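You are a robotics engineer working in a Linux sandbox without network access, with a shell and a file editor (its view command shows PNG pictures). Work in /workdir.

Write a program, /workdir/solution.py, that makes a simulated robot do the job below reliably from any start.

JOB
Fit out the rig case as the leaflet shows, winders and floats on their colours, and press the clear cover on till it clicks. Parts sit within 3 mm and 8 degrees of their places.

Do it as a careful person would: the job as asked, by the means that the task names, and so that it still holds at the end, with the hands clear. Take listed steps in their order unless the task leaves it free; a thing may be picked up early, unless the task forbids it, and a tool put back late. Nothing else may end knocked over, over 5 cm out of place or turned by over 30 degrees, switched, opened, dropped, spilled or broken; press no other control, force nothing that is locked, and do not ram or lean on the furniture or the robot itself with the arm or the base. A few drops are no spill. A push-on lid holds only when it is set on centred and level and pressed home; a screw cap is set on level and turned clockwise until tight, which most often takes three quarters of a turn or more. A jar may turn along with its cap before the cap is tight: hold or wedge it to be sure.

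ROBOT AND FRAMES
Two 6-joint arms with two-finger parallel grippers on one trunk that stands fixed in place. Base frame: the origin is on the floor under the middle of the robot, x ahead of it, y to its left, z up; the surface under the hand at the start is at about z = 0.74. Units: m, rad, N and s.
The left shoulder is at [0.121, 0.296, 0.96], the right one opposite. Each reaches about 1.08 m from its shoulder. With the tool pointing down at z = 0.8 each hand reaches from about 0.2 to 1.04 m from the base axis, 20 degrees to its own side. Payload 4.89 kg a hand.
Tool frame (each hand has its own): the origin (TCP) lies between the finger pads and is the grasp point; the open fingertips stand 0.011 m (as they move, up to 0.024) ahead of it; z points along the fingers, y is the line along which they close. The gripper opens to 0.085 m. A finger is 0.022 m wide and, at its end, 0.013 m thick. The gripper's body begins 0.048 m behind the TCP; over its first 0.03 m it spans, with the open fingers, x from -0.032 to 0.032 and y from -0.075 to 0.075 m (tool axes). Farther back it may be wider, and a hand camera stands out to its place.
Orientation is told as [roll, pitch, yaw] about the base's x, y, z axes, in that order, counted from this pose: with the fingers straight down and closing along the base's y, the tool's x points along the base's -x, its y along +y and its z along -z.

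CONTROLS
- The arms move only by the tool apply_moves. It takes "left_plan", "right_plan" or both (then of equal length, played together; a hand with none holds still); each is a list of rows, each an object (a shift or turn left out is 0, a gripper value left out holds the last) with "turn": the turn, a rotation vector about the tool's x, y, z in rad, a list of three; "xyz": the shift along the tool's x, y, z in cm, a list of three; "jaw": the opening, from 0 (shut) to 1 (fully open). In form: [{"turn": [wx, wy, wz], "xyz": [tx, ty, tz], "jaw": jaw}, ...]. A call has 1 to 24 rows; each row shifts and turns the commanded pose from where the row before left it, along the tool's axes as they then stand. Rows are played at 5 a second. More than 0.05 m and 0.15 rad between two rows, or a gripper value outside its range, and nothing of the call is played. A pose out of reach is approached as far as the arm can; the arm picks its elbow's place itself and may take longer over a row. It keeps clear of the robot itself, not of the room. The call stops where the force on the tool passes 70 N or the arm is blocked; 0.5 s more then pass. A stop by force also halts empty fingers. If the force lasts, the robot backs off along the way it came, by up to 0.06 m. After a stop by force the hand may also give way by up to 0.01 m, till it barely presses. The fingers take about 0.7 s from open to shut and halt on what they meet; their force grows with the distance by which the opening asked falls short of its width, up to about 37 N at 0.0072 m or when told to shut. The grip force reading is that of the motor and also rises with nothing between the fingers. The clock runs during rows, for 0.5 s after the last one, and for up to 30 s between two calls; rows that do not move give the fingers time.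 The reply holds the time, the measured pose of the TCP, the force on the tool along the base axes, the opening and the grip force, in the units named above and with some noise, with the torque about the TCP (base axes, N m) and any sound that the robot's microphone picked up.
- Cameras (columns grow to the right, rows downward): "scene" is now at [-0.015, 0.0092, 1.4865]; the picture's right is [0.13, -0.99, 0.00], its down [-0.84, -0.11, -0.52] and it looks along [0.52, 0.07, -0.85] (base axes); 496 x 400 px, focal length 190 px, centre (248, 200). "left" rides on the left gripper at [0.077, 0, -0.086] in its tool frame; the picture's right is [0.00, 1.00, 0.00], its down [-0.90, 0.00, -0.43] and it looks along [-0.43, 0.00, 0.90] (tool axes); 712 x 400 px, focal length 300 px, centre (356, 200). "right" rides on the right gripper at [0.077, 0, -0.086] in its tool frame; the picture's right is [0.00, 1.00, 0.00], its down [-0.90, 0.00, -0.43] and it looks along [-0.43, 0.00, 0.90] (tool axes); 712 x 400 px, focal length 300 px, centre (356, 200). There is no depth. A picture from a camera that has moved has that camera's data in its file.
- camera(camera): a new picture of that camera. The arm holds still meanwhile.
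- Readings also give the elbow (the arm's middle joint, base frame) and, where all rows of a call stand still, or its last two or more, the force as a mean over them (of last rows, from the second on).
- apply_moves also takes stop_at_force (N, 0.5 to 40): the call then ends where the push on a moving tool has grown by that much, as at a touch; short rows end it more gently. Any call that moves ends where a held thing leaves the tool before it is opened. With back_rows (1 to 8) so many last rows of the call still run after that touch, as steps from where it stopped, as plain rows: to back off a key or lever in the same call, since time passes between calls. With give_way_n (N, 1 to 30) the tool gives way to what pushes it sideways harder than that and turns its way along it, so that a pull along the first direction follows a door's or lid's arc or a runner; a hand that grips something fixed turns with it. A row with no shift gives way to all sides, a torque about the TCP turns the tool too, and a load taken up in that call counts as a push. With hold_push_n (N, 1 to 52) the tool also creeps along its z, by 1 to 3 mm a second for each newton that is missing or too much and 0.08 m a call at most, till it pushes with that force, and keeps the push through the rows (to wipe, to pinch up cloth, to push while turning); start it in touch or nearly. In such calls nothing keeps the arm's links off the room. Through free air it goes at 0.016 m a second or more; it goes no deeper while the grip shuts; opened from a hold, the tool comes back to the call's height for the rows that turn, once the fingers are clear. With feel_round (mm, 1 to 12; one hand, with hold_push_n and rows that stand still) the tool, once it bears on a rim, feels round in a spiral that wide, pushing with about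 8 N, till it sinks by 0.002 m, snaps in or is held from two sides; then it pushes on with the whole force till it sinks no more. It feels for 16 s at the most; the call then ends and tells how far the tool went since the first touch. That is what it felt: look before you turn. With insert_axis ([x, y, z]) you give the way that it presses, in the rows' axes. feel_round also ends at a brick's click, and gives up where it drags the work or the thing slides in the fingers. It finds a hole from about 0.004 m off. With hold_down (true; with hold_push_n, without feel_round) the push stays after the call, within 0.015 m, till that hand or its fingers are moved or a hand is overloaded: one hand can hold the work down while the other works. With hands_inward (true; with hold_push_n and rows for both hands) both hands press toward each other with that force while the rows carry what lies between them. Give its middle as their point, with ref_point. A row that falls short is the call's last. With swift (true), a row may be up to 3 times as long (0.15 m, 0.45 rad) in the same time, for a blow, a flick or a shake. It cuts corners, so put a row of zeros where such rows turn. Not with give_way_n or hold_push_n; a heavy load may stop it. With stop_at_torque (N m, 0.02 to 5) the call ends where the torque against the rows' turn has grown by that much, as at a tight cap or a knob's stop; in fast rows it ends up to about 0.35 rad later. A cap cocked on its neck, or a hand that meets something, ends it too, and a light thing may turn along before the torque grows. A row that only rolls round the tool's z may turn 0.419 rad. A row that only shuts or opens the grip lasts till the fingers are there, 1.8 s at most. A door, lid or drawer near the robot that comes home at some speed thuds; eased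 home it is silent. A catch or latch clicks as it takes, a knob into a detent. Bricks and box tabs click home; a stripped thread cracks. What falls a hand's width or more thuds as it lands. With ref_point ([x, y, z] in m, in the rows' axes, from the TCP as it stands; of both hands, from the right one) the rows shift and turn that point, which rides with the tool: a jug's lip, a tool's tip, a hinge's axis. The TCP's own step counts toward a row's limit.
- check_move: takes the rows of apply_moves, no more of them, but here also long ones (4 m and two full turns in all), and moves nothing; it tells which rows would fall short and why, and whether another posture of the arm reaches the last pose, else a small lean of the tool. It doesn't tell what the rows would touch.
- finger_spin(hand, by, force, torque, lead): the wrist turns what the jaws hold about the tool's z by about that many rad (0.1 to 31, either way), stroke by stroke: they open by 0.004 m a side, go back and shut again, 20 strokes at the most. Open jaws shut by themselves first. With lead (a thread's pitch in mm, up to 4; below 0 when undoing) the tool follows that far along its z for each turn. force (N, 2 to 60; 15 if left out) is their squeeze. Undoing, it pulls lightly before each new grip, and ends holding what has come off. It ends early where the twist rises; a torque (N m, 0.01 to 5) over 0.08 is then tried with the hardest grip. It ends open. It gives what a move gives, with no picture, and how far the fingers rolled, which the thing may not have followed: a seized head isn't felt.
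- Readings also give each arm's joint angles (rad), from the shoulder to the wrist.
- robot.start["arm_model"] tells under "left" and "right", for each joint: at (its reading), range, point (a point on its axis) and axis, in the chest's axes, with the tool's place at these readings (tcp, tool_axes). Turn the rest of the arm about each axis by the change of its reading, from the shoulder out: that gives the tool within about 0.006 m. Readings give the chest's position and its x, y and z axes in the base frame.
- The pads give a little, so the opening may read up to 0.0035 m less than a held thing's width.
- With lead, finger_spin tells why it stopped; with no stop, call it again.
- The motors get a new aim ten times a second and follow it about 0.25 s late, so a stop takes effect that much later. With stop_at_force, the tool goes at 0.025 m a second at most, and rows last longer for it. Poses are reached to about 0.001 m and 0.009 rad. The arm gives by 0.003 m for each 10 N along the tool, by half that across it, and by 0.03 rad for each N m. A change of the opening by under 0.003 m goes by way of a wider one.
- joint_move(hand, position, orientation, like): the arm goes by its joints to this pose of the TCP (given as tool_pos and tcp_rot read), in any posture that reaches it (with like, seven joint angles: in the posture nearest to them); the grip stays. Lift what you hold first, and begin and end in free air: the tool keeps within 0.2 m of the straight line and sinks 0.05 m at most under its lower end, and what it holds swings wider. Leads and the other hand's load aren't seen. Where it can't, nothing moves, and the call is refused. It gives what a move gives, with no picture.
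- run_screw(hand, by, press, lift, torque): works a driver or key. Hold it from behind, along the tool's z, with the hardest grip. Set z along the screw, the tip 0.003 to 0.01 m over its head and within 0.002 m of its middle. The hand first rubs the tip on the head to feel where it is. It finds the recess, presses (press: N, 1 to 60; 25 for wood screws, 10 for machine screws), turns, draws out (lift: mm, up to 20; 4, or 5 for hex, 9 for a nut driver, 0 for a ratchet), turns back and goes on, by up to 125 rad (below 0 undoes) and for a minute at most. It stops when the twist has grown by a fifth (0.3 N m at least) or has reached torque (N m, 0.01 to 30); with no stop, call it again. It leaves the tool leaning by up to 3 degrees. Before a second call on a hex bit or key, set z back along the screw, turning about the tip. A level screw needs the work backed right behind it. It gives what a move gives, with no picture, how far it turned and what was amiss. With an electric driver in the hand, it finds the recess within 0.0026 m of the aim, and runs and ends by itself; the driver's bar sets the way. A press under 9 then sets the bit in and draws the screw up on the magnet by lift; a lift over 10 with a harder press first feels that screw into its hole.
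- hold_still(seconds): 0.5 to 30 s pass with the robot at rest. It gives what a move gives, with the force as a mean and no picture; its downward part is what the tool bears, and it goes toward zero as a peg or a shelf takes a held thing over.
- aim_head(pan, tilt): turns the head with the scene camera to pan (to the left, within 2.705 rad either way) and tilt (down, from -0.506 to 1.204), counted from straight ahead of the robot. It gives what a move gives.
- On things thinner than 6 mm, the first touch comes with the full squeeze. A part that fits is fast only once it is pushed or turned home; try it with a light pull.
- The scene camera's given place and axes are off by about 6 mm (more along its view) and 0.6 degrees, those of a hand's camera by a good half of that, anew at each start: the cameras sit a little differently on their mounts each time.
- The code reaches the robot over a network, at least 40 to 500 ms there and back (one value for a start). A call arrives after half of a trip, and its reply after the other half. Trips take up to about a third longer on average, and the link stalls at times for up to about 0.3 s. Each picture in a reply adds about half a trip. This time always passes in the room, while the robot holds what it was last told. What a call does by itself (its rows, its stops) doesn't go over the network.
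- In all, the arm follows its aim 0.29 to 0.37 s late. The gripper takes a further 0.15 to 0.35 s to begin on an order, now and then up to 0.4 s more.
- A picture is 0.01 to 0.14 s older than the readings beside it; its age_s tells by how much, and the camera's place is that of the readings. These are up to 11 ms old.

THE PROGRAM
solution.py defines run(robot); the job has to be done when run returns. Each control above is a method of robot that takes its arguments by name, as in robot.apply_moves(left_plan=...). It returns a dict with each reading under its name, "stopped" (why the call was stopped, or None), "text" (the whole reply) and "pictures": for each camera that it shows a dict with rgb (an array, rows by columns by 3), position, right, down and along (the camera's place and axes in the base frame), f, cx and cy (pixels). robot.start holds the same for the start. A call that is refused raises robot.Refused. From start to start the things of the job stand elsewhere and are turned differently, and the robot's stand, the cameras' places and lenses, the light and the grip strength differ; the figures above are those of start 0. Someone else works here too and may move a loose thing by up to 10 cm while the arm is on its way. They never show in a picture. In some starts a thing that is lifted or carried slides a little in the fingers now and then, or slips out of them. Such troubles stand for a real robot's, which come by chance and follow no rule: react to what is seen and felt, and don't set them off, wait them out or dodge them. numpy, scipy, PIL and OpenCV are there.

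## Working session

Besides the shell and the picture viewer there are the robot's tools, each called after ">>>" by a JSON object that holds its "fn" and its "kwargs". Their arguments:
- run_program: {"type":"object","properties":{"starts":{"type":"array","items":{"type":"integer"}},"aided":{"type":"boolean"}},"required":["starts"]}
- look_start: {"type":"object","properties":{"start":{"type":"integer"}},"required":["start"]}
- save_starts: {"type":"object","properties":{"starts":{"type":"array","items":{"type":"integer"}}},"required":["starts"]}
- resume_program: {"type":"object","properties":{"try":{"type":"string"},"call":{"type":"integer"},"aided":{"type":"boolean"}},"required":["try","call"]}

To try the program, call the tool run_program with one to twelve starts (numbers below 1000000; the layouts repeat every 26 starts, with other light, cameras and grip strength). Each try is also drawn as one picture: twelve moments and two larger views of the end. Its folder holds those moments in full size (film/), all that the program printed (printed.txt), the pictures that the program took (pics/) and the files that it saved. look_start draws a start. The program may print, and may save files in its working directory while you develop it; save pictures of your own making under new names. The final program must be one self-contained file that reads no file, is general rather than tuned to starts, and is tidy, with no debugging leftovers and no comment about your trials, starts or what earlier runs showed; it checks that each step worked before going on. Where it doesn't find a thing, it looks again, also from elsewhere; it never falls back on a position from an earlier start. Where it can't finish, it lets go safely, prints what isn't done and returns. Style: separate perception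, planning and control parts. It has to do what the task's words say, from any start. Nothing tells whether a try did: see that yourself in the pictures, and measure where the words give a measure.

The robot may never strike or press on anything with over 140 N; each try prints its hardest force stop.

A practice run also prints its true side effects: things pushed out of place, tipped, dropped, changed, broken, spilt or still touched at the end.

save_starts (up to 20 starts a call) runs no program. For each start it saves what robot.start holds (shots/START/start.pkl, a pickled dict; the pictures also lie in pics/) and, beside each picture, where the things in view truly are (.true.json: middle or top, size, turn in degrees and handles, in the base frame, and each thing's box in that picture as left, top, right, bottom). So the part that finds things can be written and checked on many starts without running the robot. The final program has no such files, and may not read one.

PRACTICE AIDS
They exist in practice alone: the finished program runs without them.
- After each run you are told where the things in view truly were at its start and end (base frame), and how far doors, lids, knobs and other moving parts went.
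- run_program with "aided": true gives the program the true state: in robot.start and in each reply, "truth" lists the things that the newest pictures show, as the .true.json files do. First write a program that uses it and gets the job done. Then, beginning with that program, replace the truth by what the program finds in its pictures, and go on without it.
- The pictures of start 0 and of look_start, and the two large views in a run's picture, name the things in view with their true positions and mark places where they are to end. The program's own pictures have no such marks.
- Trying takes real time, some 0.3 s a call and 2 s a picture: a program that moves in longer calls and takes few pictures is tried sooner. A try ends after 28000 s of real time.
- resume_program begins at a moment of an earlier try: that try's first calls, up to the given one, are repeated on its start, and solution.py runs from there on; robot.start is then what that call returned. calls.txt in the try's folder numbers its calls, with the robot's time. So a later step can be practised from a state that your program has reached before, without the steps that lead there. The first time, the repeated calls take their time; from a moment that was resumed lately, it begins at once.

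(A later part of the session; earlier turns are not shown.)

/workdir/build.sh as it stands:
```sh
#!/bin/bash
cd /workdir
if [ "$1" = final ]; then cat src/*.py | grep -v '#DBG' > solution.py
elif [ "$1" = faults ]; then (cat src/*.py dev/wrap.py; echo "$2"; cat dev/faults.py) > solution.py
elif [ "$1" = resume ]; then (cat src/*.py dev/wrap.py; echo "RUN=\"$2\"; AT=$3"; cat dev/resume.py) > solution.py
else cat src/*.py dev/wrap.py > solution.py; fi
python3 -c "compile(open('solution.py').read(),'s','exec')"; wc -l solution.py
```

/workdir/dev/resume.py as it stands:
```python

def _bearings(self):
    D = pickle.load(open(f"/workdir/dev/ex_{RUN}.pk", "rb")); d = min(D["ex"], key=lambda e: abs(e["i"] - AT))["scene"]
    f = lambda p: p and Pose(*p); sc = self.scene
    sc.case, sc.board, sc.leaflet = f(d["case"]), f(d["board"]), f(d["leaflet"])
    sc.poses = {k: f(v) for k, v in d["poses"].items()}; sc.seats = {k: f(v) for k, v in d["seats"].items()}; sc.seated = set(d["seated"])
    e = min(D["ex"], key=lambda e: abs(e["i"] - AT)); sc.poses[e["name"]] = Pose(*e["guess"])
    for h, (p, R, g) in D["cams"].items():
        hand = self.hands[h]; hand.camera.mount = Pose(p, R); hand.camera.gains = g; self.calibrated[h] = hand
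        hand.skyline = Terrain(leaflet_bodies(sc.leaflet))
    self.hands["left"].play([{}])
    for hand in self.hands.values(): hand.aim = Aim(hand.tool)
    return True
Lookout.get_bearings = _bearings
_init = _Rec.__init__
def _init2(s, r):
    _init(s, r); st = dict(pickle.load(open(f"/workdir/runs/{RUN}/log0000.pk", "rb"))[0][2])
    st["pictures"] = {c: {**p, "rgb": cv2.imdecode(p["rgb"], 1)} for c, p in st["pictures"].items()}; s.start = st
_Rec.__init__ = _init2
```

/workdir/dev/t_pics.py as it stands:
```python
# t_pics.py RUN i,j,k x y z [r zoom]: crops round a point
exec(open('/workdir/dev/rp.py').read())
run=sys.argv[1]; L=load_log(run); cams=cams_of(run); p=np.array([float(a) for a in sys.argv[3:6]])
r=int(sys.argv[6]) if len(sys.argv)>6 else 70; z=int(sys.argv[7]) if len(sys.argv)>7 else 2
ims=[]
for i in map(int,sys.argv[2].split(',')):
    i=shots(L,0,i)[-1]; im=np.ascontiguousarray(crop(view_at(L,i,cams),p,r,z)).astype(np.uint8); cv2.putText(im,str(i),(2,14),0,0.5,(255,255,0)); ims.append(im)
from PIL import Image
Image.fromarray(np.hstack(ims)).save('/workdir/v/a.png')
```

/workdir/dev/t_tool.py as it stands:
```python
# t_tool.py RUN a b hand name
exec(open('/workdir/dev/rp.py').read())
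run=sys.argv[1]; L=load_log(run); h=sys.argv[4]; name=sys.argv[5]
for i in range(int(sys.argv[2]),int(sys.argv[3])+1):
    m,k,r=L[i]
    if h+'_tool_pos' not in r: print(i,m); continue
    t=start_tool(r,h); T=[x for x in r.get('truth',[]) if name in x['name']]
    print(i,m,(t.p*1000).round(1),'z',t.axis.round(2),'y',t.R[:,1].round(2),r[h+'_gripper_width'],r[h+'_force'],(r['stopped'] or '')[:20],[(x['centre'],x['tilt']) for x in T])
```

>>> {"fn": "run_program", "kwargs": {"starts": [214,240,266,218,219], "aided": true}}

```text
start 214: the program ran to its end; ended at 377 s after 221 calls; force stops 0; side effects: none; picture: runs/028_start214/film.png
truly, at the start (base frame, m): rig case middle [0.304, -0.284, 0.752], turned -105.0 degrees; long divider middle [0.39, 0.095, 0.77], turned -90.0 degrees; short divider middle [0.265, 0.165, 0.77], turned -90.0 degrees; red rig winder middle [0.267, 0.011, 0.775], turned -118.0 degrees; orange rig winder middle [0.358, -0.046, 0.775], turned 162.0 degrees; yellow rig winder middle [0.587, 0.255, 0.766], turned 103.0 degrees; green rig winder middle [0.564, -0.093, 0.766], turned -87.0 degrees; blue rig winder middle [0.587, 0.019, 0.766], turned -138.0 degrees; spare hook tub middle [0.281, -0.066, 0.766], turned 23.0 degrees; small sinker middle [0.455, 0.204, 0.767], turned 34.0 degrees; large sinker middle [0.503, -0.029, 0.771], turned -51.0 degrees; orange float middle [0.254, 0.245, 0.776], turned -17.0 degrees; white float middle [0.199, 0.183, 0.767], turned -171.0 degrees; clear cover middle [0.532, -0.283, 0.782], turned -77.0 degrees; case parts board middle [0.37, 0.095, 0.753], turned -90.0 degrees; case leaflet middle [0.763, -0.102, 0.873], turned -89.0 degrees
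truly, at the end (base frame, m): rig case middle [0.304, -0.285, 0.752], turned -105.0 degrees; long divider middle [0.39, 0.095, 0.77], turned -90.0 degrees; short divider middle [0.265, 0.165, 0.77], turned -90.0 degrees; red rig winder middle [0.267, 0.011, 0.775], turned -118.0 degrees; orange rig winder middle [0.358, -0.046, 0.775], turned 162.0 degrees; yellow rig winder middle [0.587, 0.255, 0.766], turned 103.0 degrees; green rig winder middle [0.564, -0.093, 0.766], turned -87.0 degrees; blue rig winder middle [0.587, 0.019, 0.766], turned -138.0 degrees; spare hook tub middle [0.281, -0.066, 0.766], turned 23.0 degrees; small sinker middle [0.29, -0.186, 0.763], turned -3.0 degrees; medium sinker middle [0.353, 0.289, 0.76], turned -165.0 degrees; large sinker middle [0.503, -0.029, 0.771], turned -51.0 degrees; orange float middle [0.254, 0.245, 0.776], turned -17.0 degrees; white float middle [0.243, -0.364, 0.772], turned -152.0 degrees; clear cover middle [0.532, -0.283, 0.782], turned -77.0 degrees
white float: kept for practice
Not in place: long divider, short divider, red winder, orange winder, yellow winder, green winder, blue winder, tub, medium sinker, large sinker, orange float, cover

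start 240: the program ran to its end; ended at 643 s after 343 calls; force stops 0; side effects: case white float is still touched; picture: runs/028_start240/film.png
truly, at the start (base frame, m): rig case middle [0.304, -0.284, 0.752], turned -105.0 degrees; long divider middle [0.39, 0.095, 0.77], turned -90.0 degrees; short divider middle [0.265, 0.165, 0.77], turned -90.0 degrees; red rig winder middle [0.267, 0.011, 0.775], turned -118.0 degrees; orange rig winder middle [0.358, -0.046, 0.775], turned 162.0 degrees; yellow rig winder middle [0.587, 0.255, 0.766], turned 103.0 degrees; green rig winder middle [0.564, -0.093, 0.766], turned -87.0 degrees; blue rig winder middle [0.587, 0.019, 0.766], turned -138.0 degrees; spare hook tub middle [0.281, -0.066, 0.766], turned 23.0 degrees; small sinker middle [0.455, 0.204, 0.767], turned 34.0 degrees; medium sinker middle [0.353, 0.289, 0.76], turned -165.0 degrees; large sinker middle [0.503, -0.029, 0.771], turned -51.0 degrees; orange float middle [0.254, 0.245, 0.776], turned -17.0 degrees; white float middle [0.199, 0.183, 0.767], turned -171.0 degrees; clear cover middle [0.532, -0.283, 0.782], turned -77.0 degrees; case parts board middle [0.37, 0.095, 0.753], turned -90.0 degrees
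truly, at the end (base frame, m): rig case middle [0.304, -0.284, 0.752], turned -105.0 degrees; long divider middle [0.39, 0.095, 0.77], turned -90.0 degrees; short divider middle [0.265, 0.165, 0.77], turned -90.0 degrees; red rig winder middle [0.267, 0.011, 0.775], turned -118.0 degrees; orange rig winder middle [0.358, -0.046, 0.775], turned 162.0 degrees; yellow rig winder middle [0.587, 0.255, 0.766], turned 103.0 degrees; green rig winder middle [0.564, -0.093, 0.766], turned -87.0 degrees; blue rig winder middle [0.587, 0.019, 0.766], turned -138.0 degrees; spare hook tub middle [0.281, -0.066, 0.766], turned 23.0 degrees; small sinker middle [0.292, -0.185, 0.763], turned -7.0 degrees; medium sinker middle [0.353, 0.289, 0.76], turned -165.0 degrees; large sinker middle [0.503, -0.029, 0.771], turned -51.0 degrees; orange float middle [0.254, 0.245, 0.776], turned -17.0 degrees; clear cover middle [0.532, -0.283, 0.782], turned -77.0 degrees
white float: it slipped out of the fingers
white float: it can't be found
white float: it can't be found
white float: it can't be found
Not in place: long divider, short divider, red winder, orange winder, yellow winder, green winder, blue winder, tub, medium sinker, large sinker, orange float, white float, cover

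start 266: the program ran to its end; ended at 309 s after 224 calls; force stops 0; side effects: none; picture: runs/028_start266/film.png
truly, at the start (base frame, m): rig case middle [0.304, -0.284, 0.752], turned -105.0 degrees; long divider middle [0.39, 0.095, 0.77], turned -90.0 degrees; short divider middle [0.265, 0.165, 0.77], turned -90.0 degrees; red rig winder middle [0.267, 0.011, 0.775], turned -118.0 degrees; orange rig winder middle [0.358, -0.046, 0.775], turned 162.0 degrees; yellow rig winder middle [0.587, 0.256, 0.766], turned 103.0 degrees; green rig winder middle [0.564, -0.093, 0.766], turned -87.0 degrees; blue rig winder middle [0.587, 0.02, 0.766], turned -138.0 degrees; spare hook tub middle [0.281, -0.066, 0.766], turned 23.0 degrees; medium sinker middle [0.353, 0.289, 0.76], turned -165.0 degrees; large sinker middle [0.503, -0.029, 0.771], turned -51.0 degrees; orange float middle [0.254, 0.245, 0.776], turned -17.0 degrees; white float middle [0.199, 0.183, 0.767], turned -171.0 degrees; clear cover middle [0.532, -0.283, 0.782], turned -77.0 degrees; case leaflet middle [0.763, -0.101, 0.873], turned -89.0 degrees; case parts board middle [0.37, 0.095, 0.753], turned -90.0 degrees
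truly, at the end (base frame, m): rig case middle [0.305, -0.285, 0.752], turned -105.0 degrees; long divider middle [0.39, 0.095, 0.77], turned -90.0 degrees; short divider middle [0.265, 0.165, 0.77], turned -90.0 degrees; red rig winder middle [0.267, 0.011, 0.775], turned -118.0 degrees; orange rig winder middle [0.358, -0.046, 0.775], turned 162.0 degrees; yellow rig winder middle [0.587, 0.256, 0.766], turned 103.0 degrees; green rig winder middle [0.564, -0.093, 0.766], turned -87.0 degrees; blue rig winder middle [0.587, 0.02, 0.766], turned -138.0 degrees; spare hook tub middle [0.281, -0.066, 0.766], turned 23.0 degrees; small sinker middle [0.292, -0.185, 0.763], turned -4.0 degrees; medium sinker middle [0.353, 0.289, 0.76], turned -165.0 degrees; large sinker middle [0.503, -0.029, 0.771], turned -51.0 degrees; orange float middle [0.254, 0.245, 0.776], turned -17.0 degrees; white float middle [0.244, -0.364, 0.772], turned -164.0 degrees; clear cover middle [0.532, -0.283, 0.782], turned -77.0 degrees
white float: kept for practice
Not in place: long divider, short divider, red winder, orange winder, yellow winder, green winder, blue winder, tub, medium sinker, large sinker, orange float, cover

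start 218: the program ran to its end; ended at 532 s after 349 calls; force stops 0; side effects: none; picture: runs/028_start218/film.png
truly, at the start (base frame, m): rig case middle [0.41, -0.26, 0.752], turned -96.0 degrees; long divider middle [0.49, 0.095, 0.77], turned -90.0 degrees; short divider middle [0.365, 0.165, 0.77], turned -90.0 degrees; red rig winder middle [0.296, -0.147, 0.766], turned -6.0 degrees; orange rig winder middle [0.429, 0.187, 0.775], turned 98.0 degrees; yellow rig winder middle [0.665, 0.211, 0.766], turned -85.0 degrees; green rig winder middle [0.334, 0.246, 0.775], turned 19.0 degrees; blue rig winder middle [0.317, -0.012, 0.766], turned -12.0 degrees; spare hook tub middle [0.365, 0.025, 0.766], turned -90.0 degrees; large sinker middle [0.403, 0.277, 0.762], turned -41.0 degrees; orange float middle [0.357, 0.101, 0.776], turned -41.0 degrees; white float middle [0.307, 0.095, 0.767], turned -121.0 degrees; clear cover middle [0.602, -0.365, 0.782], turned -93.0 degrees; case leaflet middle [0.821, -0.19, 0.873], turned -95.0 degrees; case parts board middle [0.47, 0.095, 0.753], turned -90.0 degrees
truly, at the end (base frame, m): rig case middle [0.41, -0.26, 0.752], turned -96.0 degrees; long divider middle [0.49, 0.095, 0.77], turned -90.0 degrees; short divider middle [0.365, 0.165, 0.77], turned -90.0 degrees; red rig winder middle [0.456, -0.167, 0.771], turned -96.0 degrees; orange rig winder middle [0.429, 0.187, 0.775], turned 98.0 degrees; yellow rig winder middle [0.665, 0.211, 0.766], turned -85.0 degrees; green rig winder middle [0.37, -0.041, 0.775], turned -44.0 degrees; blue rig winder middle [0.317, -0.012, 0.766], turned -12.0 degrees; spare hook tub middle [0.438, -0.351, 0.762], turned -154.0 degrees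; small sinker middle [0.434, -0.016, 0.767], turned 73.0 degrees; medium sinker middle [0.354, -0.104, 0.76], turned 5.0 degrees; large sinker middle [0.373, -0.241, 0.767], turned -89.0 degrees; orange float middle [0.367, -0.306, 0.772], turned -99.0 degrees; white float middle [0.307, 0.095, 0.767], turned -121.0 degrees; clear cover middle [0.602, -0.365, 0.782], turned -93.0 degrees
red winder: kept for practice
tub: kept for practice
large sinker: kept for practice
orange float: kept for practice
Not in place: long divider, short divider, orange winder, yellow winder, green winder, blue winder, small sinker, medium sinker, white float, cover

start 219: the program ran to its end; ended at 565 s after 366 calls; force stops 0; side effects: none; picture: runs/028_start219/film.png
truly, at the start (base frame, m): rig case middle [0.341, -0.322, 0.752], turned -88.0 degrees; long divider middle [0.44, 0.045, 0.77], turned -90.0 degrees; short divider middle [0.315, 0.115, 0.77], turned -90.0 degrees; red rig winder middle [0.601, 0.071, 0.766], turned 170.0 degrees; orange rig winder middle [0.293, 0.035, 0.775], turned -83.0 degrees; yellow rig winder middle [0.638, 0.156, 0.766], turned -95.0 degrees; green rig winder middle [0.255, -0.028, 0.766], turned 47.0 degrees; blue rig winder middle [0.558, 0.072, 0.775], turned -10.0 degrees; spare hook tub middle [0.606, -0.007, 0.757], turned -114.0 degrees; medium sinker middle [0.325, -0.1, 0.769], turned -93.0 degrees; large sinker middle [0.615, -0.136, 0.762], turned 176.0 degrees; orange float middle [0.535, 0.225, 0.767], turned 36.0 degrees; white float middle [0.549, -0.031, 0.776], turned 161.0 degrees; clear cover middle [0.542, -0.321, 0.782], turned -88.0 degrees; case leaflet middle [0.762, -0.118,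 0.873], turned -94.0 degrees; case parts board middle [0.42, 0.045, 0.753], turned -90.0 degrees
truly, at the end (base frame, m): rig case middle [0.335, -0.412, 0.752], turned -88.0 degrees; long divider middle [0.44, 0.045, 0.77], turned -90.0 degrees; short divider middle [0.315, 0.115, 0.77], turned -90.0 degrees; red rig winder middle [0.368, -0.314, 0.771], turned 92.0 degrees; orange rig winder middle [0.293, 0.035, 0.775], turned -83.0 degrees; yellow rig winder middle [0.638, 0.156, 0.766], turned -95.0 degrees; green rig winder middle [0.255, -0.028, 0.766], turned 47.0 degrees; blue rig winder middle [0.469, -0.161, 0.766], turned 45.0 degrees; spare hook tub middle [0.374, -0.498, 0.762], turned 177.0 degrees; small sinker middle [0.405, 0.067, 0.767], turned -73.0 degrees; medium sinker middle [0.325, -0.1, 0.769], turned -93.0 degrees; large sinker middle [0.296, -0.398, 0.767], turned 135.0 degrees; orange float middle [0.298, -0.463, 0.772], turned 50.0 degrees; white float middle [0.549, -0.031, 0.776], turned 161.0 degrees; clear cover middle [0.542, -0.321, 0.782], turned -88.0 degrees
red winder: kept for practice
tub: kept for practice
large sinker: kept for practice
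orange float: kept for practice
Not in place: long divider, short divider, orange winder, yellow winder, green winder, blue winder, small sinker, medium sinker, white float, cover
```

```bash
cd /workdir && grep -v "^left_\|^right_" runs/028_start240/log.txt | awk '/examine white float/{f=1} f' | grep -v "^  \[[0-9]*\] case\|rival" | cut -c1-150 | head -16; grep -h -E "felt|width .* 0.014" runs/028_start2{14,40,66}/log.txt; n=$(grep -m1 "gripped white" runs/028_start240/log.txt | sed -E 's/ *\[([0-9]+).*/\1/'); python3 dev/t_tool.py 028_start240 $n $((n+14)) left "white float"
```

```text
  [117] examine white float 0.63 at [199.3 182.6 769. ] tilt 1.6 yaw -0.9 | err [ 0.3 -0.4  2. ] true tilt 0 yaw -171.0
   plan left 6.3 0.4 refused 0
  [124] confirm white float 0.58 at [199.5 182.5 769. ] tilt 1.6 yaw -0.9 | err [ 0.5 -0.5  2. ] true tilt 0 yaw -171.0
   width 0.0246 0.025 32.7
  [127] gripped white float 0.00 at [199.1 181.8 769. ] tilt 1.6 yaw -15.9 | err [ 0.1 -0.2  2. ] true tilt 0 yaw -170.0
  [132] lost white float 0.00 at [ 249.9 -362.7  880. ] tilt 168.7 yaw -163.6 | err [ 77.9 128.3 131. ] true tilt 37 yaw 157.0
white float: it slipped out of the fingers
  [147] examine white float 0.20 at [ 248. -363.  760.] tilt 0.0 yaw 13.8 | err [ 76. 128.  11.] true tilt 31 yaw 157.0
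  [156] sighted white float 0.30 at [ 174.5 -488.3  752.4] tilt 90.0 yaw 25.7 | err [2.5 2.7 3.4] true tilt 31 yaw 156.0
  [156] sighted white float 0.27 at [ 173.3 -461.3  752.4] tilt 90.0 yaw -161.1 | err [ 1.3 29.7  3.4] true tilt 31 yaw 156.0
  [156] sighted white float 0.24 at [ 173.2 -420.9  752.4] tilt 90.0 yaw -142.9 | err [ 1.2 70.1  3.4] true tilt 31 yaw 156.0
  [171] sighted white float 0.27 at [ 274.3 -263.   767.2] tilt 148.2 yaw -6.3 | err [102.3 228.   18.2] true tilt 31 yaw 157.0
  [171] sighted white float 0.25 at [ 283.1 -223.7  769.2] tilt 151.7 yaw -69.3 | err [111.1 267.3  20.2] true tilt 31 yaw 157.0
  [171] sighted white float 0.22 at [ 271.9 -263.2  765.3] tilt 149.9 yaw -17.0 | err [ 99.9 227.8  16.3] true tilt 31 yaw 157.0
  [191] sighted white float 0.25 at [ 174.3 -474.8  752.4] tilt 90.0 yaw 84.5 | err [ 2.3 16.2  3.4] true tilt 31 yaw 157.0
  [191] sighted white float 0.25 at [ 363.4 -560.5  752.4] tilt 90.0 yaw -138.7 | err [191.4 -69.5   3.4] true tilt 31 yaw 157.0
   felt True [-0.28  0.46 -1.47] 0.1336433864182439 [-0.8  0.4  1.2]
   width 0.0143 0.014 26.6
   felt True [-0.33  0.33 -1.57] 0.1336433864182439 [ 0.1 -0.4  1.4]
   width 0.0139 0.014 32.5
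   felt True [ 0.04 -0.25 -0.17] 0.1336433864182439 [0.  0.5 0.7]
   width 0.0135 0.014 35.1
127 apply_moves [201.7 181.2 790.1] z [-0.16  0.04 -0.99] y [ 0.28  0.96 -0.  ] 0.0246 [-0.2, 0.5, 0.3]  [([0.199, 0.182, 0.767], 0)]
128 apply_moves [201.7 182.4 880.3] z [-0.16  0.04 -0.99] y [ 0.27  0.96 -0.  ] 0.0246 [0.5, -0.1, -0.5]  [([0.199, 0.183, 0.857], 0)]
129 check_move
130 check_move
131 apply_moves [ 264.  -340.7  881.4] z [-0.17 -0.05 -0.98] y [-0.26  0.97 -0.  ] 0.0246 [0.1, -0.5, -0.5]  [([0.261, -0.342, 0.858], 1)]
132 apply_moves [ 249.9 -362.7  880. ] z [-0.19 -0.05 -0.98] y [-0.28  0.96  0.  ] 0.0 [-0.5, -0.1, 0.3]  [([0.172, -0.491, 0.749], 37)]
133 apply_moves [ 250.  -362.7  880. ] z [-0.19 -0.05 -0.98] y [-0.28  0.96  0.  ] 0.0079 [0.6, 0.2, 0.2]  [([0.172, -0.491, 0.749], 37)]
134 check_move
135 check_move
136 check_move
137 check_move
138 check_move
139 check_move
140 check_move
141 check_move
```

```bash
cd /workdir && python3 dev/t_pics.py 028_start240 147,152,156 0.172 -0.491 0.749 110 2; ls runs/028_start240/film
```

```text
00_0s.png
01_31s.png
02_63s.png
03_83s.png
04_112s.png
05_157s.png
06_200s.png
07_255s.png
08_338s.png
09_400s.png
10_525s.png
11_643s.png
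```

View /workdir/v/a.png

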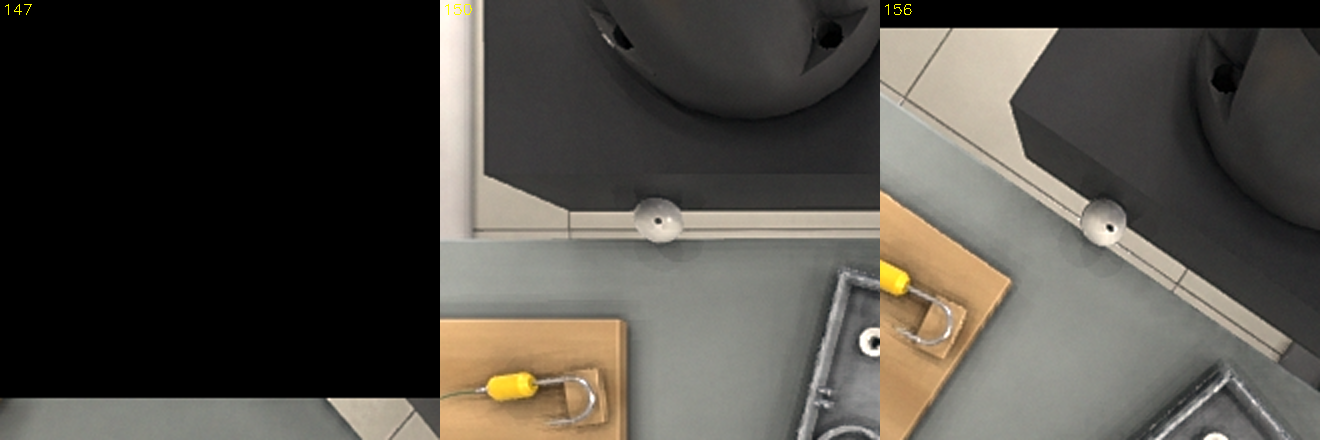

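View /workdir/runs/028_start240/film.png

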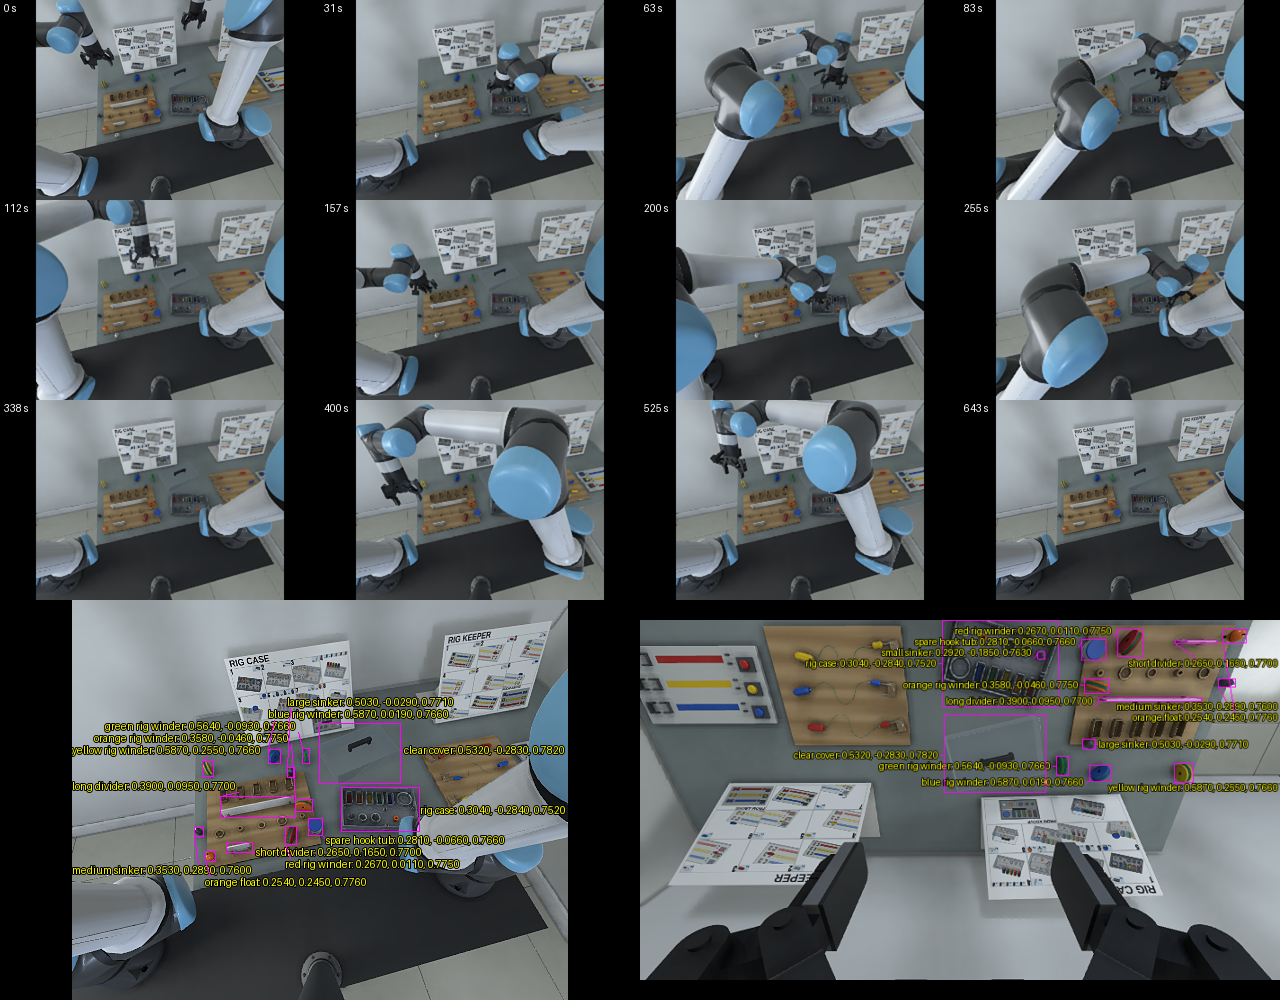

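```bash
cd /workdir && ./build.sh && cp solution.py dev/sol_029.py
```

```text
2521 solution.py
```

>>> {"fn": "run_program", "kwargs": {"starts": [244,245,246,247,248,249,250,251,252,253], "aided": true}}

```text
start 244: the program ran to its end; ended at 861 s after 545 calls; force stops 0; side effects: none; picture: runs/029_start244/film.png
truly, at the start (base frame, m): rig case middle [0.41, -0.26, 0.752], turned -96.0 degrees; long divider middle [0.49, 0.095, 0.77], turned -90.0 degrees; short divider middle [0.365, 0.165, 0.77], turned -90.0 degrees; red rig winder middle [0.296, -0.148, 0.766], turned -6.0 degrees; orange rig winder middle [0.429, 0.187, 0.775], turned 98.0 degrees; yellow rig winder middle [0.665, 0.211, 0.766], turned -85.0 degrees; green rig winder middle [0.334, 0.246, 0.775], turned 19.0 degrees; blue rig winder middle [0.317, -0.012, 0.766], turned -12.0 degrees; spare hook tub middle [0.365, 0.025, 0.766], turned -90.0 degrees; large sinker middle [0.403, 0.277, 0.762], turned -41.0 degrees; orange float middle [0.357, 0.101, 0.776], turned -41.0 degrees; white float middle [0.307, 0.095, 0.767], turned -121.0 degrees; clear cover middle [0.601, -0.365, 0.782], turned -93.0 degrees; case parts board middle [0.47, 0.095, 0.753], turned -90.0 degrees; red beaded hook middle [0.559, -0.562, 0.756], turned -76.0 degrees; case leaflet middle [0.821, -0.191, 0.873], turned -95.0 degrees
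truly, at the end (base frame, m): rig case middle [0.41, -0.257, 0.752], turned -95.0 degrees; long divider middle [0.41, -0.257, 0.766], turned -95.0 degrees; short divider middle [0.373, -0.272, 0.766], turned 175.0 degrees; red rig winder middle [0.455, -0.164, 0.771], turned -95.0 degrees; orange rig winder middle [0.452, -0.198, 0.771], turned 85.0 degrees; yellow rig winder middle [0.449, -0.232, 0.771], turned -95.0 degrees; green rig winder middle [0.445, -0.266, 0.771], turned -95.0 degrees; blue rig winder middle [0.442, -0.3, 0.771], turned -95.0 degrees; spare hook tub middle [0.438, -0.347, 0.762], turned -137.0 degrees; small sinker middle [0.381, -0.161, 0.763], turned 60.0 degrees; medium sinker middle [0.377, -0.198, 0.765], turned 7.0 degrees; large sinker middle [0.373, -0.239, 0.767], turned -42.0 degrees; orange float middle [0.367, -0.304, 0.772], turned -13.0 degrees; white float middle [0.363, -0.345, 0.772], turned 143.0 degrees; clear cover middle [0.41, -0.257, 0.794], turned -95.0 degrees
large sinker: it slipped out of the fingers
The rig case is fitted out and closed.

start 245: the program ran to its end; ended at 1062 s after 594 calls; force stops 0; side effects: none; picture: runs/029_start245/film.png
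truly, at the start (base frame, m): rig case middle [0.341, -0.322, 0.752], turned -88.0 degrees; long divider middle [0.44, 0.045, 0.77], turned -90.0 degrees; short divider middle [0.315, 0.115, 0.77], turned -90.0 degrees; red rig winder middle [0.601, 0.07, 0.766], turned 170.0 degrees; orange rig winder middle [0.293, 0.035, 0.775], turned -83.0 degrees; yellow rig winder middle [0.638, 0.155, 0.766], turned -95.0 degrees; green rig winder middle [0.255, -0.028, 0.766], turned 47.0 degrees; blue rig winder middle [0.558, 0.072, 0.775], turned -10.0 degrees; spare hook tub middle [0.606, -0.007, 0.757], turned -114.0 degrees; medium sinker middle [0.325, -0.1, 0.769], turned -94.0 degrees; large sinker middle [0.615, -0.136, 0.762], turned 176.0 degrees; orange float middle [0.535, 0.225, 0.767], turned 36.0 degrees; white float middle [0.549, -0.031, 0.776], turned 161.0 degrees; clear cover middle [0.542, -0.321, 0.782], turned -88.0 degrees; case parts board middle [0.42, 0.045, 0.753], turned -90.0 degrees; case leaflet middle [0.762, -0.118, 0.873], turned -94.0 degrees
truly, at the end (base frame, m): rig case middle [0.34, -0.326, 0.752], turned -88.0 degrees; long divider middle [0.34, -0.326, 0.766], turned -88.0 degrees; short divider middle [0.306, -0.345, 0.766], turned 2.0 degrees; red rig winder middle [0.372, -0.228, 0.771], turned 92.0 degrees; orange rig winder middle [0.374, -0.262, 0.771], turned -88.0 degrees; yellow rig winder middle [0.375, -0.296, 0.771], turned -88.0 degrees; green rig winder middle [0.376, -0.33, 0.771], turned 92.0 degrees; blue rig winder middle [0.378, -0.364, 0.771], turned 92.0 degrees; spare hook tub middle [0.379, -0.412, 0.762], turned -146.0 degrees; small sinker middle [0.299, -0.234, 0.763], turned -97.0 degrees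; medium sinker middle [0.3, -0.272, 0.765], turned -32.0 degrees; large sinker middle [0.302, -0.313, 0.767], turned 172.0 degrees; orange float middle [0.304, -0.377, 0.772], turned -37.0 degrees; white float middle [0.305, -0.419, 0.772], turned 104.0 degrees; clear cover middle [0.34, -0.326, 0.794], turned -88.0 degrees
large sinker: it isn't where it was
The rig case is fitted out and closed.

start 246: the program ran to its end; ended at 805 s after 515 calls; force stops 0; side effects: none; picture: runs/029_start246/film.png
truly, at the start (base frame, m): rig case middle [0.388, -0.245, 0.752], turned -95.0 degrees; long divider middle [0.489, 0.111, 0.77], turned -88.0 degrees; short divider middle [0.362, 0.176, 0.77], turned -88.0 degrees; red rig winder middle [0.674, 0.002, 0.766], turned 18.0 degrees; orange rig winder middle [0.445, -0.05, 0.775], turned -11.0 degrees; yellow rig winder middle [0.585, 0.271, 0.775], turned -48.0 degrees; green rig winder middle [0.576, -0.039, 0.775], turned -57.0 degrees; blue rig winder middle [0.288, 0.137, 0.748], turned 74.0 degrees; spare hook tub middle [0.366, -0.06, 0.766], turned 0.0 degrees; medium sinker middle [0.692, 0.063, 0.76], turned -148.0 degrees; large sinker middle [0.434, 0.263, 0.771], turned -114.0 degrees; orange float middle [0.336, 0.245, 0.776], turned 104.0 degrees; white float middle [0.42, 0.058, 0.776], turned 143.0 degrees; clear cover middle [0.574, -0.237, 0.782], turned -92.0 degrees; case parts board middle [0.469, 0.11, 0.753], turned -88.0 degrees; case leaflet middle [0.85, -0.158, 0.873], turned -86.0 degrees
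truly, at the end (base frame, m): rig case middle [0.388, -0.245, 0.752], turned -95.0 degrees; long divider middle [0.387, -0.245, 0.766], turned -95.0 degrees; short divider middle [0.351, -0.26, 0.766], turned -5.0 degrees; red rig winder middle [0.433, -0.152, 0.771], turned 85.0 degrees; orange rig winder middle [0.429, -0.186, 0.771], turned 85.0 degrees; yellow rig winder middle [0.426, -0.22, 0.771], turned -95.0 degrees; green rig winder middle [0.424, -0.253, 0.771], turned -95.0 degrees; blue rig winder middle [0.42, -0.288, 0.771], turned -96.0 degrees; spare hook tub middle [0.415, -0.335, 0.762], turned 39.0 degrees; small sinker middle [0.358, -0.149, 0.763], turned 171.0 degrees; medium sinker middle [0.355, -0.186, 0.765], turned 141.0 degrees; large sinker middle [0.351, -0.227, 0.767], turned -172.0 degrees; orange float middle [0.345, -0.292, 0.772], turned 26.0 degrees; white float middle [0.341, -0.334, 0.772], turned 119.0 degrees; clear cover middle [0.388, -0.245, 0.794], turned -95.0 degrees
The rig case is fitted out and closed.

start 247: the program ran to its end; ended at 840 s after 517 calls; force stops 0; side effects: none; picture: runs/029_start247/film.png
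truly, at the start (base frame, m): rig case middle [0.38, -0.232, 0.752], turned -89.0 degrees; long divider middle [0.479, 0.109, 0.77], turned -92.0 degrees; short divider middle [0.356, 0.182, 0.77], turned -92.0 degrees; red rig winder middle [0.356, 0.271, 0.775], turned -160.0 degrees; orange rig winder middle [0.467, -0.088, 0.754], turned 50.0 degrees; yellow rig winder middle [0.333, -0.049, 0.775], turned -159.0 degrees; green rig winder middle [0.391, 0.036, 0.775], turned -13.0 degrees; blue rig winder middle [0.694, 0.005, 0.766], turned 156.0 degrees; spare hook tub middle [0.58, 0.257, 0.766], turned 110.0 degrees; small sinker middle [0.554, -0.085, 0.758], turned -55.0 degrees; medium sinker middle [0.633, 0.166, 0.76], turned 124.0 degrees; large sinker middle [0.7, 0.226, 0.762], turned 124.0 degrees; orange float middle [0.693, -0.143, 0.767], turned 81.0 degrees; white float middle [0.496, 0.266, 0.776], turned 142.0 degrees; clear cover middle [0.622, -0.332, 0.782], turned 109.0 degrees; case parts board middle [0.459, 0.109, 0.753], turned -92.0 degrees
truly, at the end (base frame, m): rig case middle [0.379, -0.231, 0.752], turned -89.0 degrees; long divider middle [0.379, -0.231, 0.766], turned -89.0 degrees; short divider middle [0.344, -0.249, 0.766], turned -179.0 degrees; red rig winder middle [0.413, -0.133, 0.771], turned 91.0 degrees; orange rig winder middle [0.414, -0.167, 0.771], turned 91.0 degrees; yellow rig winder middle [0.415, -0.201, 0.771], turned 91.0 degrees; green rig winder middle [0.415, -0.235, 0.771], turned -89.0 degrees; blue rig winder middle [0.415, -0.269, 0.771], turned 91.0 degrees; spare hook tub middle [0.417, -0.317, 0.762], turned 65.0 degrees; small sinker middle [0.339, -0.138, 0.763], turned -49.0 degrees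; medium sinker middle [0.34, -0.175, 0.765], turned 57.0 degrees; large sinker middle [0.341, -0.216, 0.767], turned 73.0 degrees; orange float middle [0.341, -0.282, 0.772], turned 35.0 degrees; white float middle [0.342, -0.323, 0.772], turned 95.0 degrees; clear cover middle [0.379, -0.231, 0.794], turned 91.0 degrees
The rig case is fitted out and closed.

start 248: the program ran to its end; ended at 855 s after 553 calls; force stops 0; side effects: none; picture: runs/029_start248/film.png
truly, at the start (base frame, m): rig case middle [0.295, -0.295, 0.752], turned -79.0 degrees; long divider middle [0.39, 0.045, 0.77], turned -90.0 degrees; short divider middle [0.265, 0.115, 0.77], turned -90.0 degrees; red rig winder middle [0.204, 0.13, 0.766], turned 145.0 degrees; orange rig winder middle [0.562, 0.06, 0.766], turned 37.0 degrees; yellow rig winder middle [0.305, 0.194, 0.775], turned 172.0 degrees; green rig winder middle [0.502, -0.013, 0.775], turned 12.0 degrees; blue rig winder middle [0.563, 0.139, 0.766], turned 82.0 degrees; spare hook tub middle [0.249, 0.039, 0.766], turned 115.0 degrees; medium sinker middle [0.314, -0.15, 0.751], turned 174.0 degrees; large sinker middle [0.577, -0.008, 0.762], turned -57.0 degrees; orange float middle [0.565, -0.072, 0.767], turned -77.0 degrees; white float middle [0.181, 0.0, 0.767], turned -24.0 degrees; clear cover middle [0.49, -0.328, 0.782], turned -93.0 degrees; case leaflet middle [0.715, -0.089, 0.873], turned -88.0 degrees
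truly, at the end (base frame, m): rig case middle [0.295, -0.296, 0.752], turned -80.0 degrees; long divider middle [0.295, -0.295, 0.766], turned -80.0 degrees; short divider middle [0.263, -0.32, 0.766], turned -170.0 degrees; red rig winder middle [0.313, -0.194, 0.771], turned 100.0 degrees; orange rig winder middle [0.318, -0.228, 0.771], turned 100.0 degrees; yellow rig winder middle [0.325, -0.261, 0.771], turned 101.0 degrees; green rig winder middle [0.331, -0.295, 0.771], turned 100.0 degrees; blue rig winder middle [0.338, -0.328, 0.771], turned 100.0 degrees; spare hook tub middle [0.346, -0.375, 0.762], turned 142.0 degrees; small sinker middle [0.24, -0.211, 0.763], turned 60.0 degrees; medium sinker middle [0.247, -0.247, 0.765], turned -158.0 degrees; large sinker middle [0.255, -0.287, 0.767], turned -93.0 degrees; orange float middle [0.266, -0.352, 0.772], turned -114.0 degrees; white float middle [0.274, -0.394, 0.772], turned -50.0 degrees; clear cover middle [0.295, -0.296, 0.794], turned -79.0 degrees
The rig case is fitted out and closed.

start 249: the program ran to its end; ended at 1123 s after 687 calls; force stops 0; side effects: none; picture: runs/029_start249/film.png
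truly, at the start (base frame, m): rig case middle [0.282, -0.23, 0.752], turned 78.0 degrees; long divider middle [0.39, 0.195, 0.77], turned -90.0 degrees; short divider middle [0.265, 0.265, 0.77], turned -90.0 degrees; red rig winder middle [0.561, 0.008, 0.766], turned 124.0 degrees; orange rig winder middle [0.556, 0.09, 0.766], turned 113.0 degrees; yellow rig winder middle [0.516, 0.328, 0.755], turned -180.0 degrees; green rig winder middle [0.4, 0.35, 0.775], turned -110.0 degrees; blue rig winder middle [0.343, 0.298, 0.775], turned -97.0 degrees; spare hook tub middle [0.278, 0.171, 0.766], turned 23.0 degrees; medium sinker middle [0.206, 0.067, 0.749], turned 86.0 degrees; orange float middle [0.35, 0.227, 0.776], turned -76.0 degrees; white float middle [0.416, 0.049, 0.776], turned -43.0 degrees; clear cover middle [0.507, -0.16, 0.782], turned -92.0 degrees; case leaflet middle [0.719, -0.055, 0.873], turned -84.0 degrees
truly, at the end (base frame, m): rig case middle [0.283, -0.231, 0.752], turned 78.0 degrees; long divider middle [0.284, -0.23, 0.766], turned -102.0 degrees; short divider middle [0.322, -0.22, 0.766], turned 168.0 degrees; red rig winder middle [0.229, -0.318, 0.771], turned 78.0 degrees; orange rig winder middle [0.236, -0.284, 0.771], turned 78.0 degrees; yellow rig winder middle [0.242, -0.251, 0.771], turned -102.0 degrees; green rig winder middle [0.249, -0.218, 0.771], turned -102.0 degrees; blue rig winder middle [0.256, -0.184, 0.771], turned -102.0 degrees; spare hook tub middle [0.267, -0.138, 0.762], turned 23.0 degrees; small sinker middle [0.302, -0.33, 0.763], turned -63.0 degrees; medium sinker middle [0.309, -0.294, 0.765], turned 100.0 degrees; large sinker middle [0.317, -0.253, 0.767], turned 107.0 degrees; orange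 float middle [0.331, -0.189, 0.772], turned -61.0 degrees; white float middle [0.34, -0.149, 0.772], turned -55.0 degrees; clear cover middle [0.283, -0.231, 0.794], turned -102.0 degrees
The rig case is fitted out and closed.

start 250: the program ran to its end; ended at 1144 s after 734 calls; force stops 0; side effects: none; picture: runs/029_start250/film.png
truly, at the start (base frame, m): rig case middle [0.287, -0.142, 0.752], turned -92.0 degrees; long divider middle [0.39, 0.195, 0.77], turned -90.0 degrees; short divider middle [0.265, 0.265, 0.77], turned -90.0 degrees; red rig winder middle [0.575, 0.214, 0.766], turned -75.0 degrees; orange rig winder middle [0.563, 0.095, 0.766], turned -67.0 degrees; yellow rig winder middle [0.506, 0.347, 0.775], turned -179.0 degrees; green rig winder middle [0.615, 0.311, 0.766], turned 171.0 degrees; blue rig winder middle [0.418, 0.291, 0.775], turned -176.0 degrees; spare hook tub middle [0.234, 0.335, 0.766], turned 10.0 degrees; large sinker middle [0.217, 0.206, 0.762], turned -98.0 degrees; orange float middle [0.409, 0.36, 0.776], turned -47.0 degrees; white float middle [0.317, 0.232, 0.776], turned -7.0 degrees; clear cover middle [0.491, -0.153, 0.782], turned -77.0 degrees; case leaflet middle [0.729, -0.092, 0.873], turned -89.0 degrees; case parts board middle [0.37, 0.195, 0.753], turned -90.0 degrees
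truly, at the end (base frame, m): rig case middle [0.285, -0.143, 0.752], turned -93.0 degrees; long divider middle [0.285, -0.143, 0.766], turned -93.0 degrees; short divider middle [0.249, -0.16, 0.766], turned 177.0 degrees; red rig winder middle [0.325, -0.048, 0.771], turned -93.0 degrees; orange rig winder middle [0.323, -0.082, 0.771], turned -92.0 degrees; yellow rig winder middle [0.322, -0.116, 0.771], turned 88.0 degrees; green rig winder middle [0.321, -0.15, 0.771], turned 88.0 degrees; blue rig winder middle [0.32, -0.184, 0.771], turned 87.0 degrees; spare hook tub middle [0.318, -0.232, 0.762], turned 36.0 degrees; small sinker middle [0.251, -0.049, 0.763], turned -26.0 degrees; medium sinker middle [0.249, -0.085, 0.765], turned 145.0 degrees; large sinker middle [0.247, -0.126, 0.767], turned -140.0 degrees; orange float middle [0.245, -0.192, 0.772], turned -149.0 degrees; white float middle [0.242, -0.234, 0.772], turned -53.0 degrees; clear cover middle [0.285, -0.143, 0.794], turned -93.0 degrees
medium sinker: it slipped out of the fingers
medium sinker: the left arm fell short of its way
medium sinker: it slipped out of the fingers
cover: it slipped out of the fingers
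The rig case is fitted out and closed.

start 251: the program ran to its end; ended at 968 s after 571 calls; force stops 0; side effects: none; picture: runs/029_start251/film.png
truly, at the start (base frame, m): rig case middle [0.654, -0.256, 0.752], turned -42.0 degrees; long divider middle [0.491, 0.06, 0.77], turned -45.0 degrees; short divider middle [0.354, 0.021, 0.77], turned -45.0 degrees; red rig winder middle [0.336, 0.179, 0.766], turned -78.0 degrees; orange rig winder middle [0.429, -0.124, 0.766], turned 28.0 degrees; yellow rig winder middle [0.433, 0.187, 0.775], turned 149.0 degrees; green rig winder middle [0.476, 0.238, 0.775], turned 50.0 degrees; blue rig winder middle [0.475, 0.024, 0.775], turned 49.0 degrees; spare hook tub middle [0.659, 0.122, 0.757], turned -32.0 degrees; medium sinker middle [0.543, -0.163, 0.749], turned -136.0 degrees; large sinker middle [0.402, -0.074, 0.771], turned 152.0 degrees; orange float middle [0.63, -0.046, 0.767], turned -45.0 degrees; white float middle [0.506, -0.16, 0.761], turned 133.0 degrees; clear cover middle [0.8, -0.11, 0.782], turned -45.0 degrees; case leaflet middle [0.838, 0.169, 0.873], turned -49.0 degrees; case parts board middle [0.477, 0.046, 0.753], turned -45.0 degrees
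truly, at the end (base frame, m): rig case middle [0.653, -0.255, 0.752], turned -41.0 degrees; long divider middle [0.654, -0.256, 0.766], turned -42.0 degrees; short divider middle [0.643, -0.294, 0.766], turned -131.0 degrees; red rig winder middle [0.605, -0.165, 0.771], turned -41.0 degrees; orange rig winder middle [0.631, -0.186, 0.771], turned -41.0 degrees; yellow rig winder middle [0.656, -0.209, 0.771], turned 139.0 degrees; green rig winder middle [0.681, -0.231, 0.771], turned 138.0 degrees; blue rig winder middle [0.707, -0.254, 0.771], turned -41.0 degrees; spare hook tub middle [0.742, -0.287, 0.762], turned 13.0 degrees; small sinker middle [0.559, -0.222, 0.763], turned -99.0 degrees; medium sinker middle [0.586, -0.246, 0.765], turned -76.0 degrees; large sinker middle [0.617, -0.274, 0.767], turned 121.0 degrees; orange float middle [0.665, -0.317, 0.772], turned -92.0 degrees; white float middle [0.697, -0.345, 0.772], turned -107.0 degrees; clear cover middle [0.653, -0.255, 0.794], turned -41.0 degrees
The rig case is fitted out and closed.

start 252: the program ran to its end; ended at 902 s after 552 calls; force stops 0; side effects: none; picture: runs/029_start252/film.png
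truly, at the start (base frame, m): rig case middle [0.481, -0.279, 0.752], turned -92.0 degrees; long divider middle [0.59, 0.095, 0.77], turned -90.0 degrees; short divider middle [0.465, 0.165, 0.77], turned -90.0 degrees; red rig winder middle [0.466, 0.257, 0.775], turned -11.0 degrees; orange rig winder middle [0.777, 0.228, 0.766], turned -74.0 degrees; yellow rig winder middle [0.51, -0.045, 0.775], turned 168.0 degrees; green rig winder middle [0.514, 0.244, 0.775], turned 159.0 degrees; blue rig winder middle [0.663, -0.084, 0.766], turned -91.0 degrees; spare hook tub middle [0.408, 0.162, 0.757], turned 65.0 degrees; small sinker middle [0.566, 0.074, 0.767], turned 14.0 degrees; medium sinker middle [0.563, -0.1, 0.749], turned -4.0 degrees; large sinker middle [0.6, 0.245, 0.771], turned 41.0 degrees; orange float middle [0.631, 0.1, 0.776], turned 30.0 degrees; white float middle [0.428, -0.106, 0.767], turned -28.0 degrees; clear cover middle [0.679, -0.244, 0.782], turned -79.0 degrees; case parts board middle [0.57, 0.095, 0.753], turned -90.0 degrees
truly, at the end (base frame, m): rig case middle [0.481, -0.276, 0.752], turned -91.0 degrees; long divider middle [0.481, -0.276, 0.766], turned -91.0 degrees; short divider middle [0.445, -0.293, 0.766], turned 179.0 degrees; red rig winder middle [0.52, -0.181, 0.771], turned -92.0 degrees; orange rig winder middle [0.519, -0.215, 0.771], turned -91.0 degrees; yellow rig winder middle [0.519, -0.249, 0.771], turned -91.0 degrees; green rig winder middle [0.517, -0.283, 0.771], turned 89.0 degrees; blue rig winder middle [0.517, -0.317, 0.771], turned -91.0 degrees; spare hook tub middle [0.516, -0.364, 0.762], turned 17.0 degrees; small sinker middle [0.446, -0.182, 0.763], turned -7.0 degrees; medium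 sinker middle [0.445, -0.22, 0.765], turned -9.0 degrees; large sinker middle [0.443, -0.26, 0.767], turned 61.0 degrees; orange float middle [0.443, -0.325, 0.772], turned -89.0 degrees; white float middle [0.441, -0.367, 0.772], turned -102.0 degrees; clear cover middle [0.481, -0.276, 0.794], turned -91.0 degrees
The rig case is fitted out and closed.

start 253: the program ran to its end; ended at 855 s after 546 calls; force stops 0; side effects: none; picture: runs/029_start253/film.png
truly, at the start (base frame, m): rig case middle [0.395, -0.286, 0.752], turned -89.0 degrees; long divider middle [0.49, 0.095, 0.77], turned -90.0 degrees; short divider middle [0.365, 0.165, 0.77], turned -90.0 degrees; red rig winder middle [0.347, 0.245, 0.775], turned 47.0 degrees; orange rig winder middle [0.668, -0.099, 0.766], turned -36.0 degrees; yellow rig winder middle [0.679, 0.178, 0.766], turned -139.0 degrees; green rig winder middle [0.448, 0.193, 0.775], turned 124.0 degrees; blue rig winder middle [0.441, 0.119, 0.775], turned -99.0 degrees; spare hook tub middle [0.311, 0.035, 0.761], turned -136.0 degrees; medium sinker middle [0.639, 0.147, 0.749], turned -91.0 degrees; large sinker middle [0.374, -0.045, 0.771], turned -111.0 degrees; orange float middle [0.522, -0.081, 0.767], turned 60.0 degrees; white float middle [0.462, 0.274, 0.767], turned 27.0 degrees; clear cover middle [0.613, -0.289, 0.782], turned 96.0 degrees; red beaded hook middle [0.559, -0.562, 0.756], turned -76.0 degrees; case parts board middle [0.47, 0.095, 0.753], turned -90.0 degrees
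truly, at the end (base frame, m): rig case middle [0.393, -0.283, 0.752], turned -89.0 degrees; long divider middle [0.393, -0.282, 0.766], turned -89.0 degrees; short divider middle [0.358, -0.302, 0.766], turned -179.0 degrees; red rig winder middle [0.428, -0.186, 0.771], turned 91.0 degrees; orange rig winder middle [0.428, -0.22, 0.771], turned -89.0 degrees; yellow rig winder middle [0.429, -0.253, 0.771], turned -89.0 degrees; green rig winder middle [0.43, -0.288, 0.771], turned 91.0 degrees; blue rig winder middle [0.43, -0.322, 0.771], turned -89.0 degrees; spare hook tub middle [0.43, -0.369, 0.762], turned 149.0 degrees; small sinker middle [0.353, -0.191, 0.763], turned 5.0 degrees; medium sinker middle [0.354, -0.227, 0.765], turned 12.0 degrees; large sinker middle [0.354, -0.269, 0.767], turned -120.0 degrees; orange float middle [0.356, -0.333, 0.772], turned 16.0 degrees; white float middle [0.357, -0.375, 0.772], turned -31.0 degrees; clear cover middle [0.393, -0.283, 0.794], turned 91.0 degrees
white float: it isn't in its place
The rig case is fitted out and closed.
```

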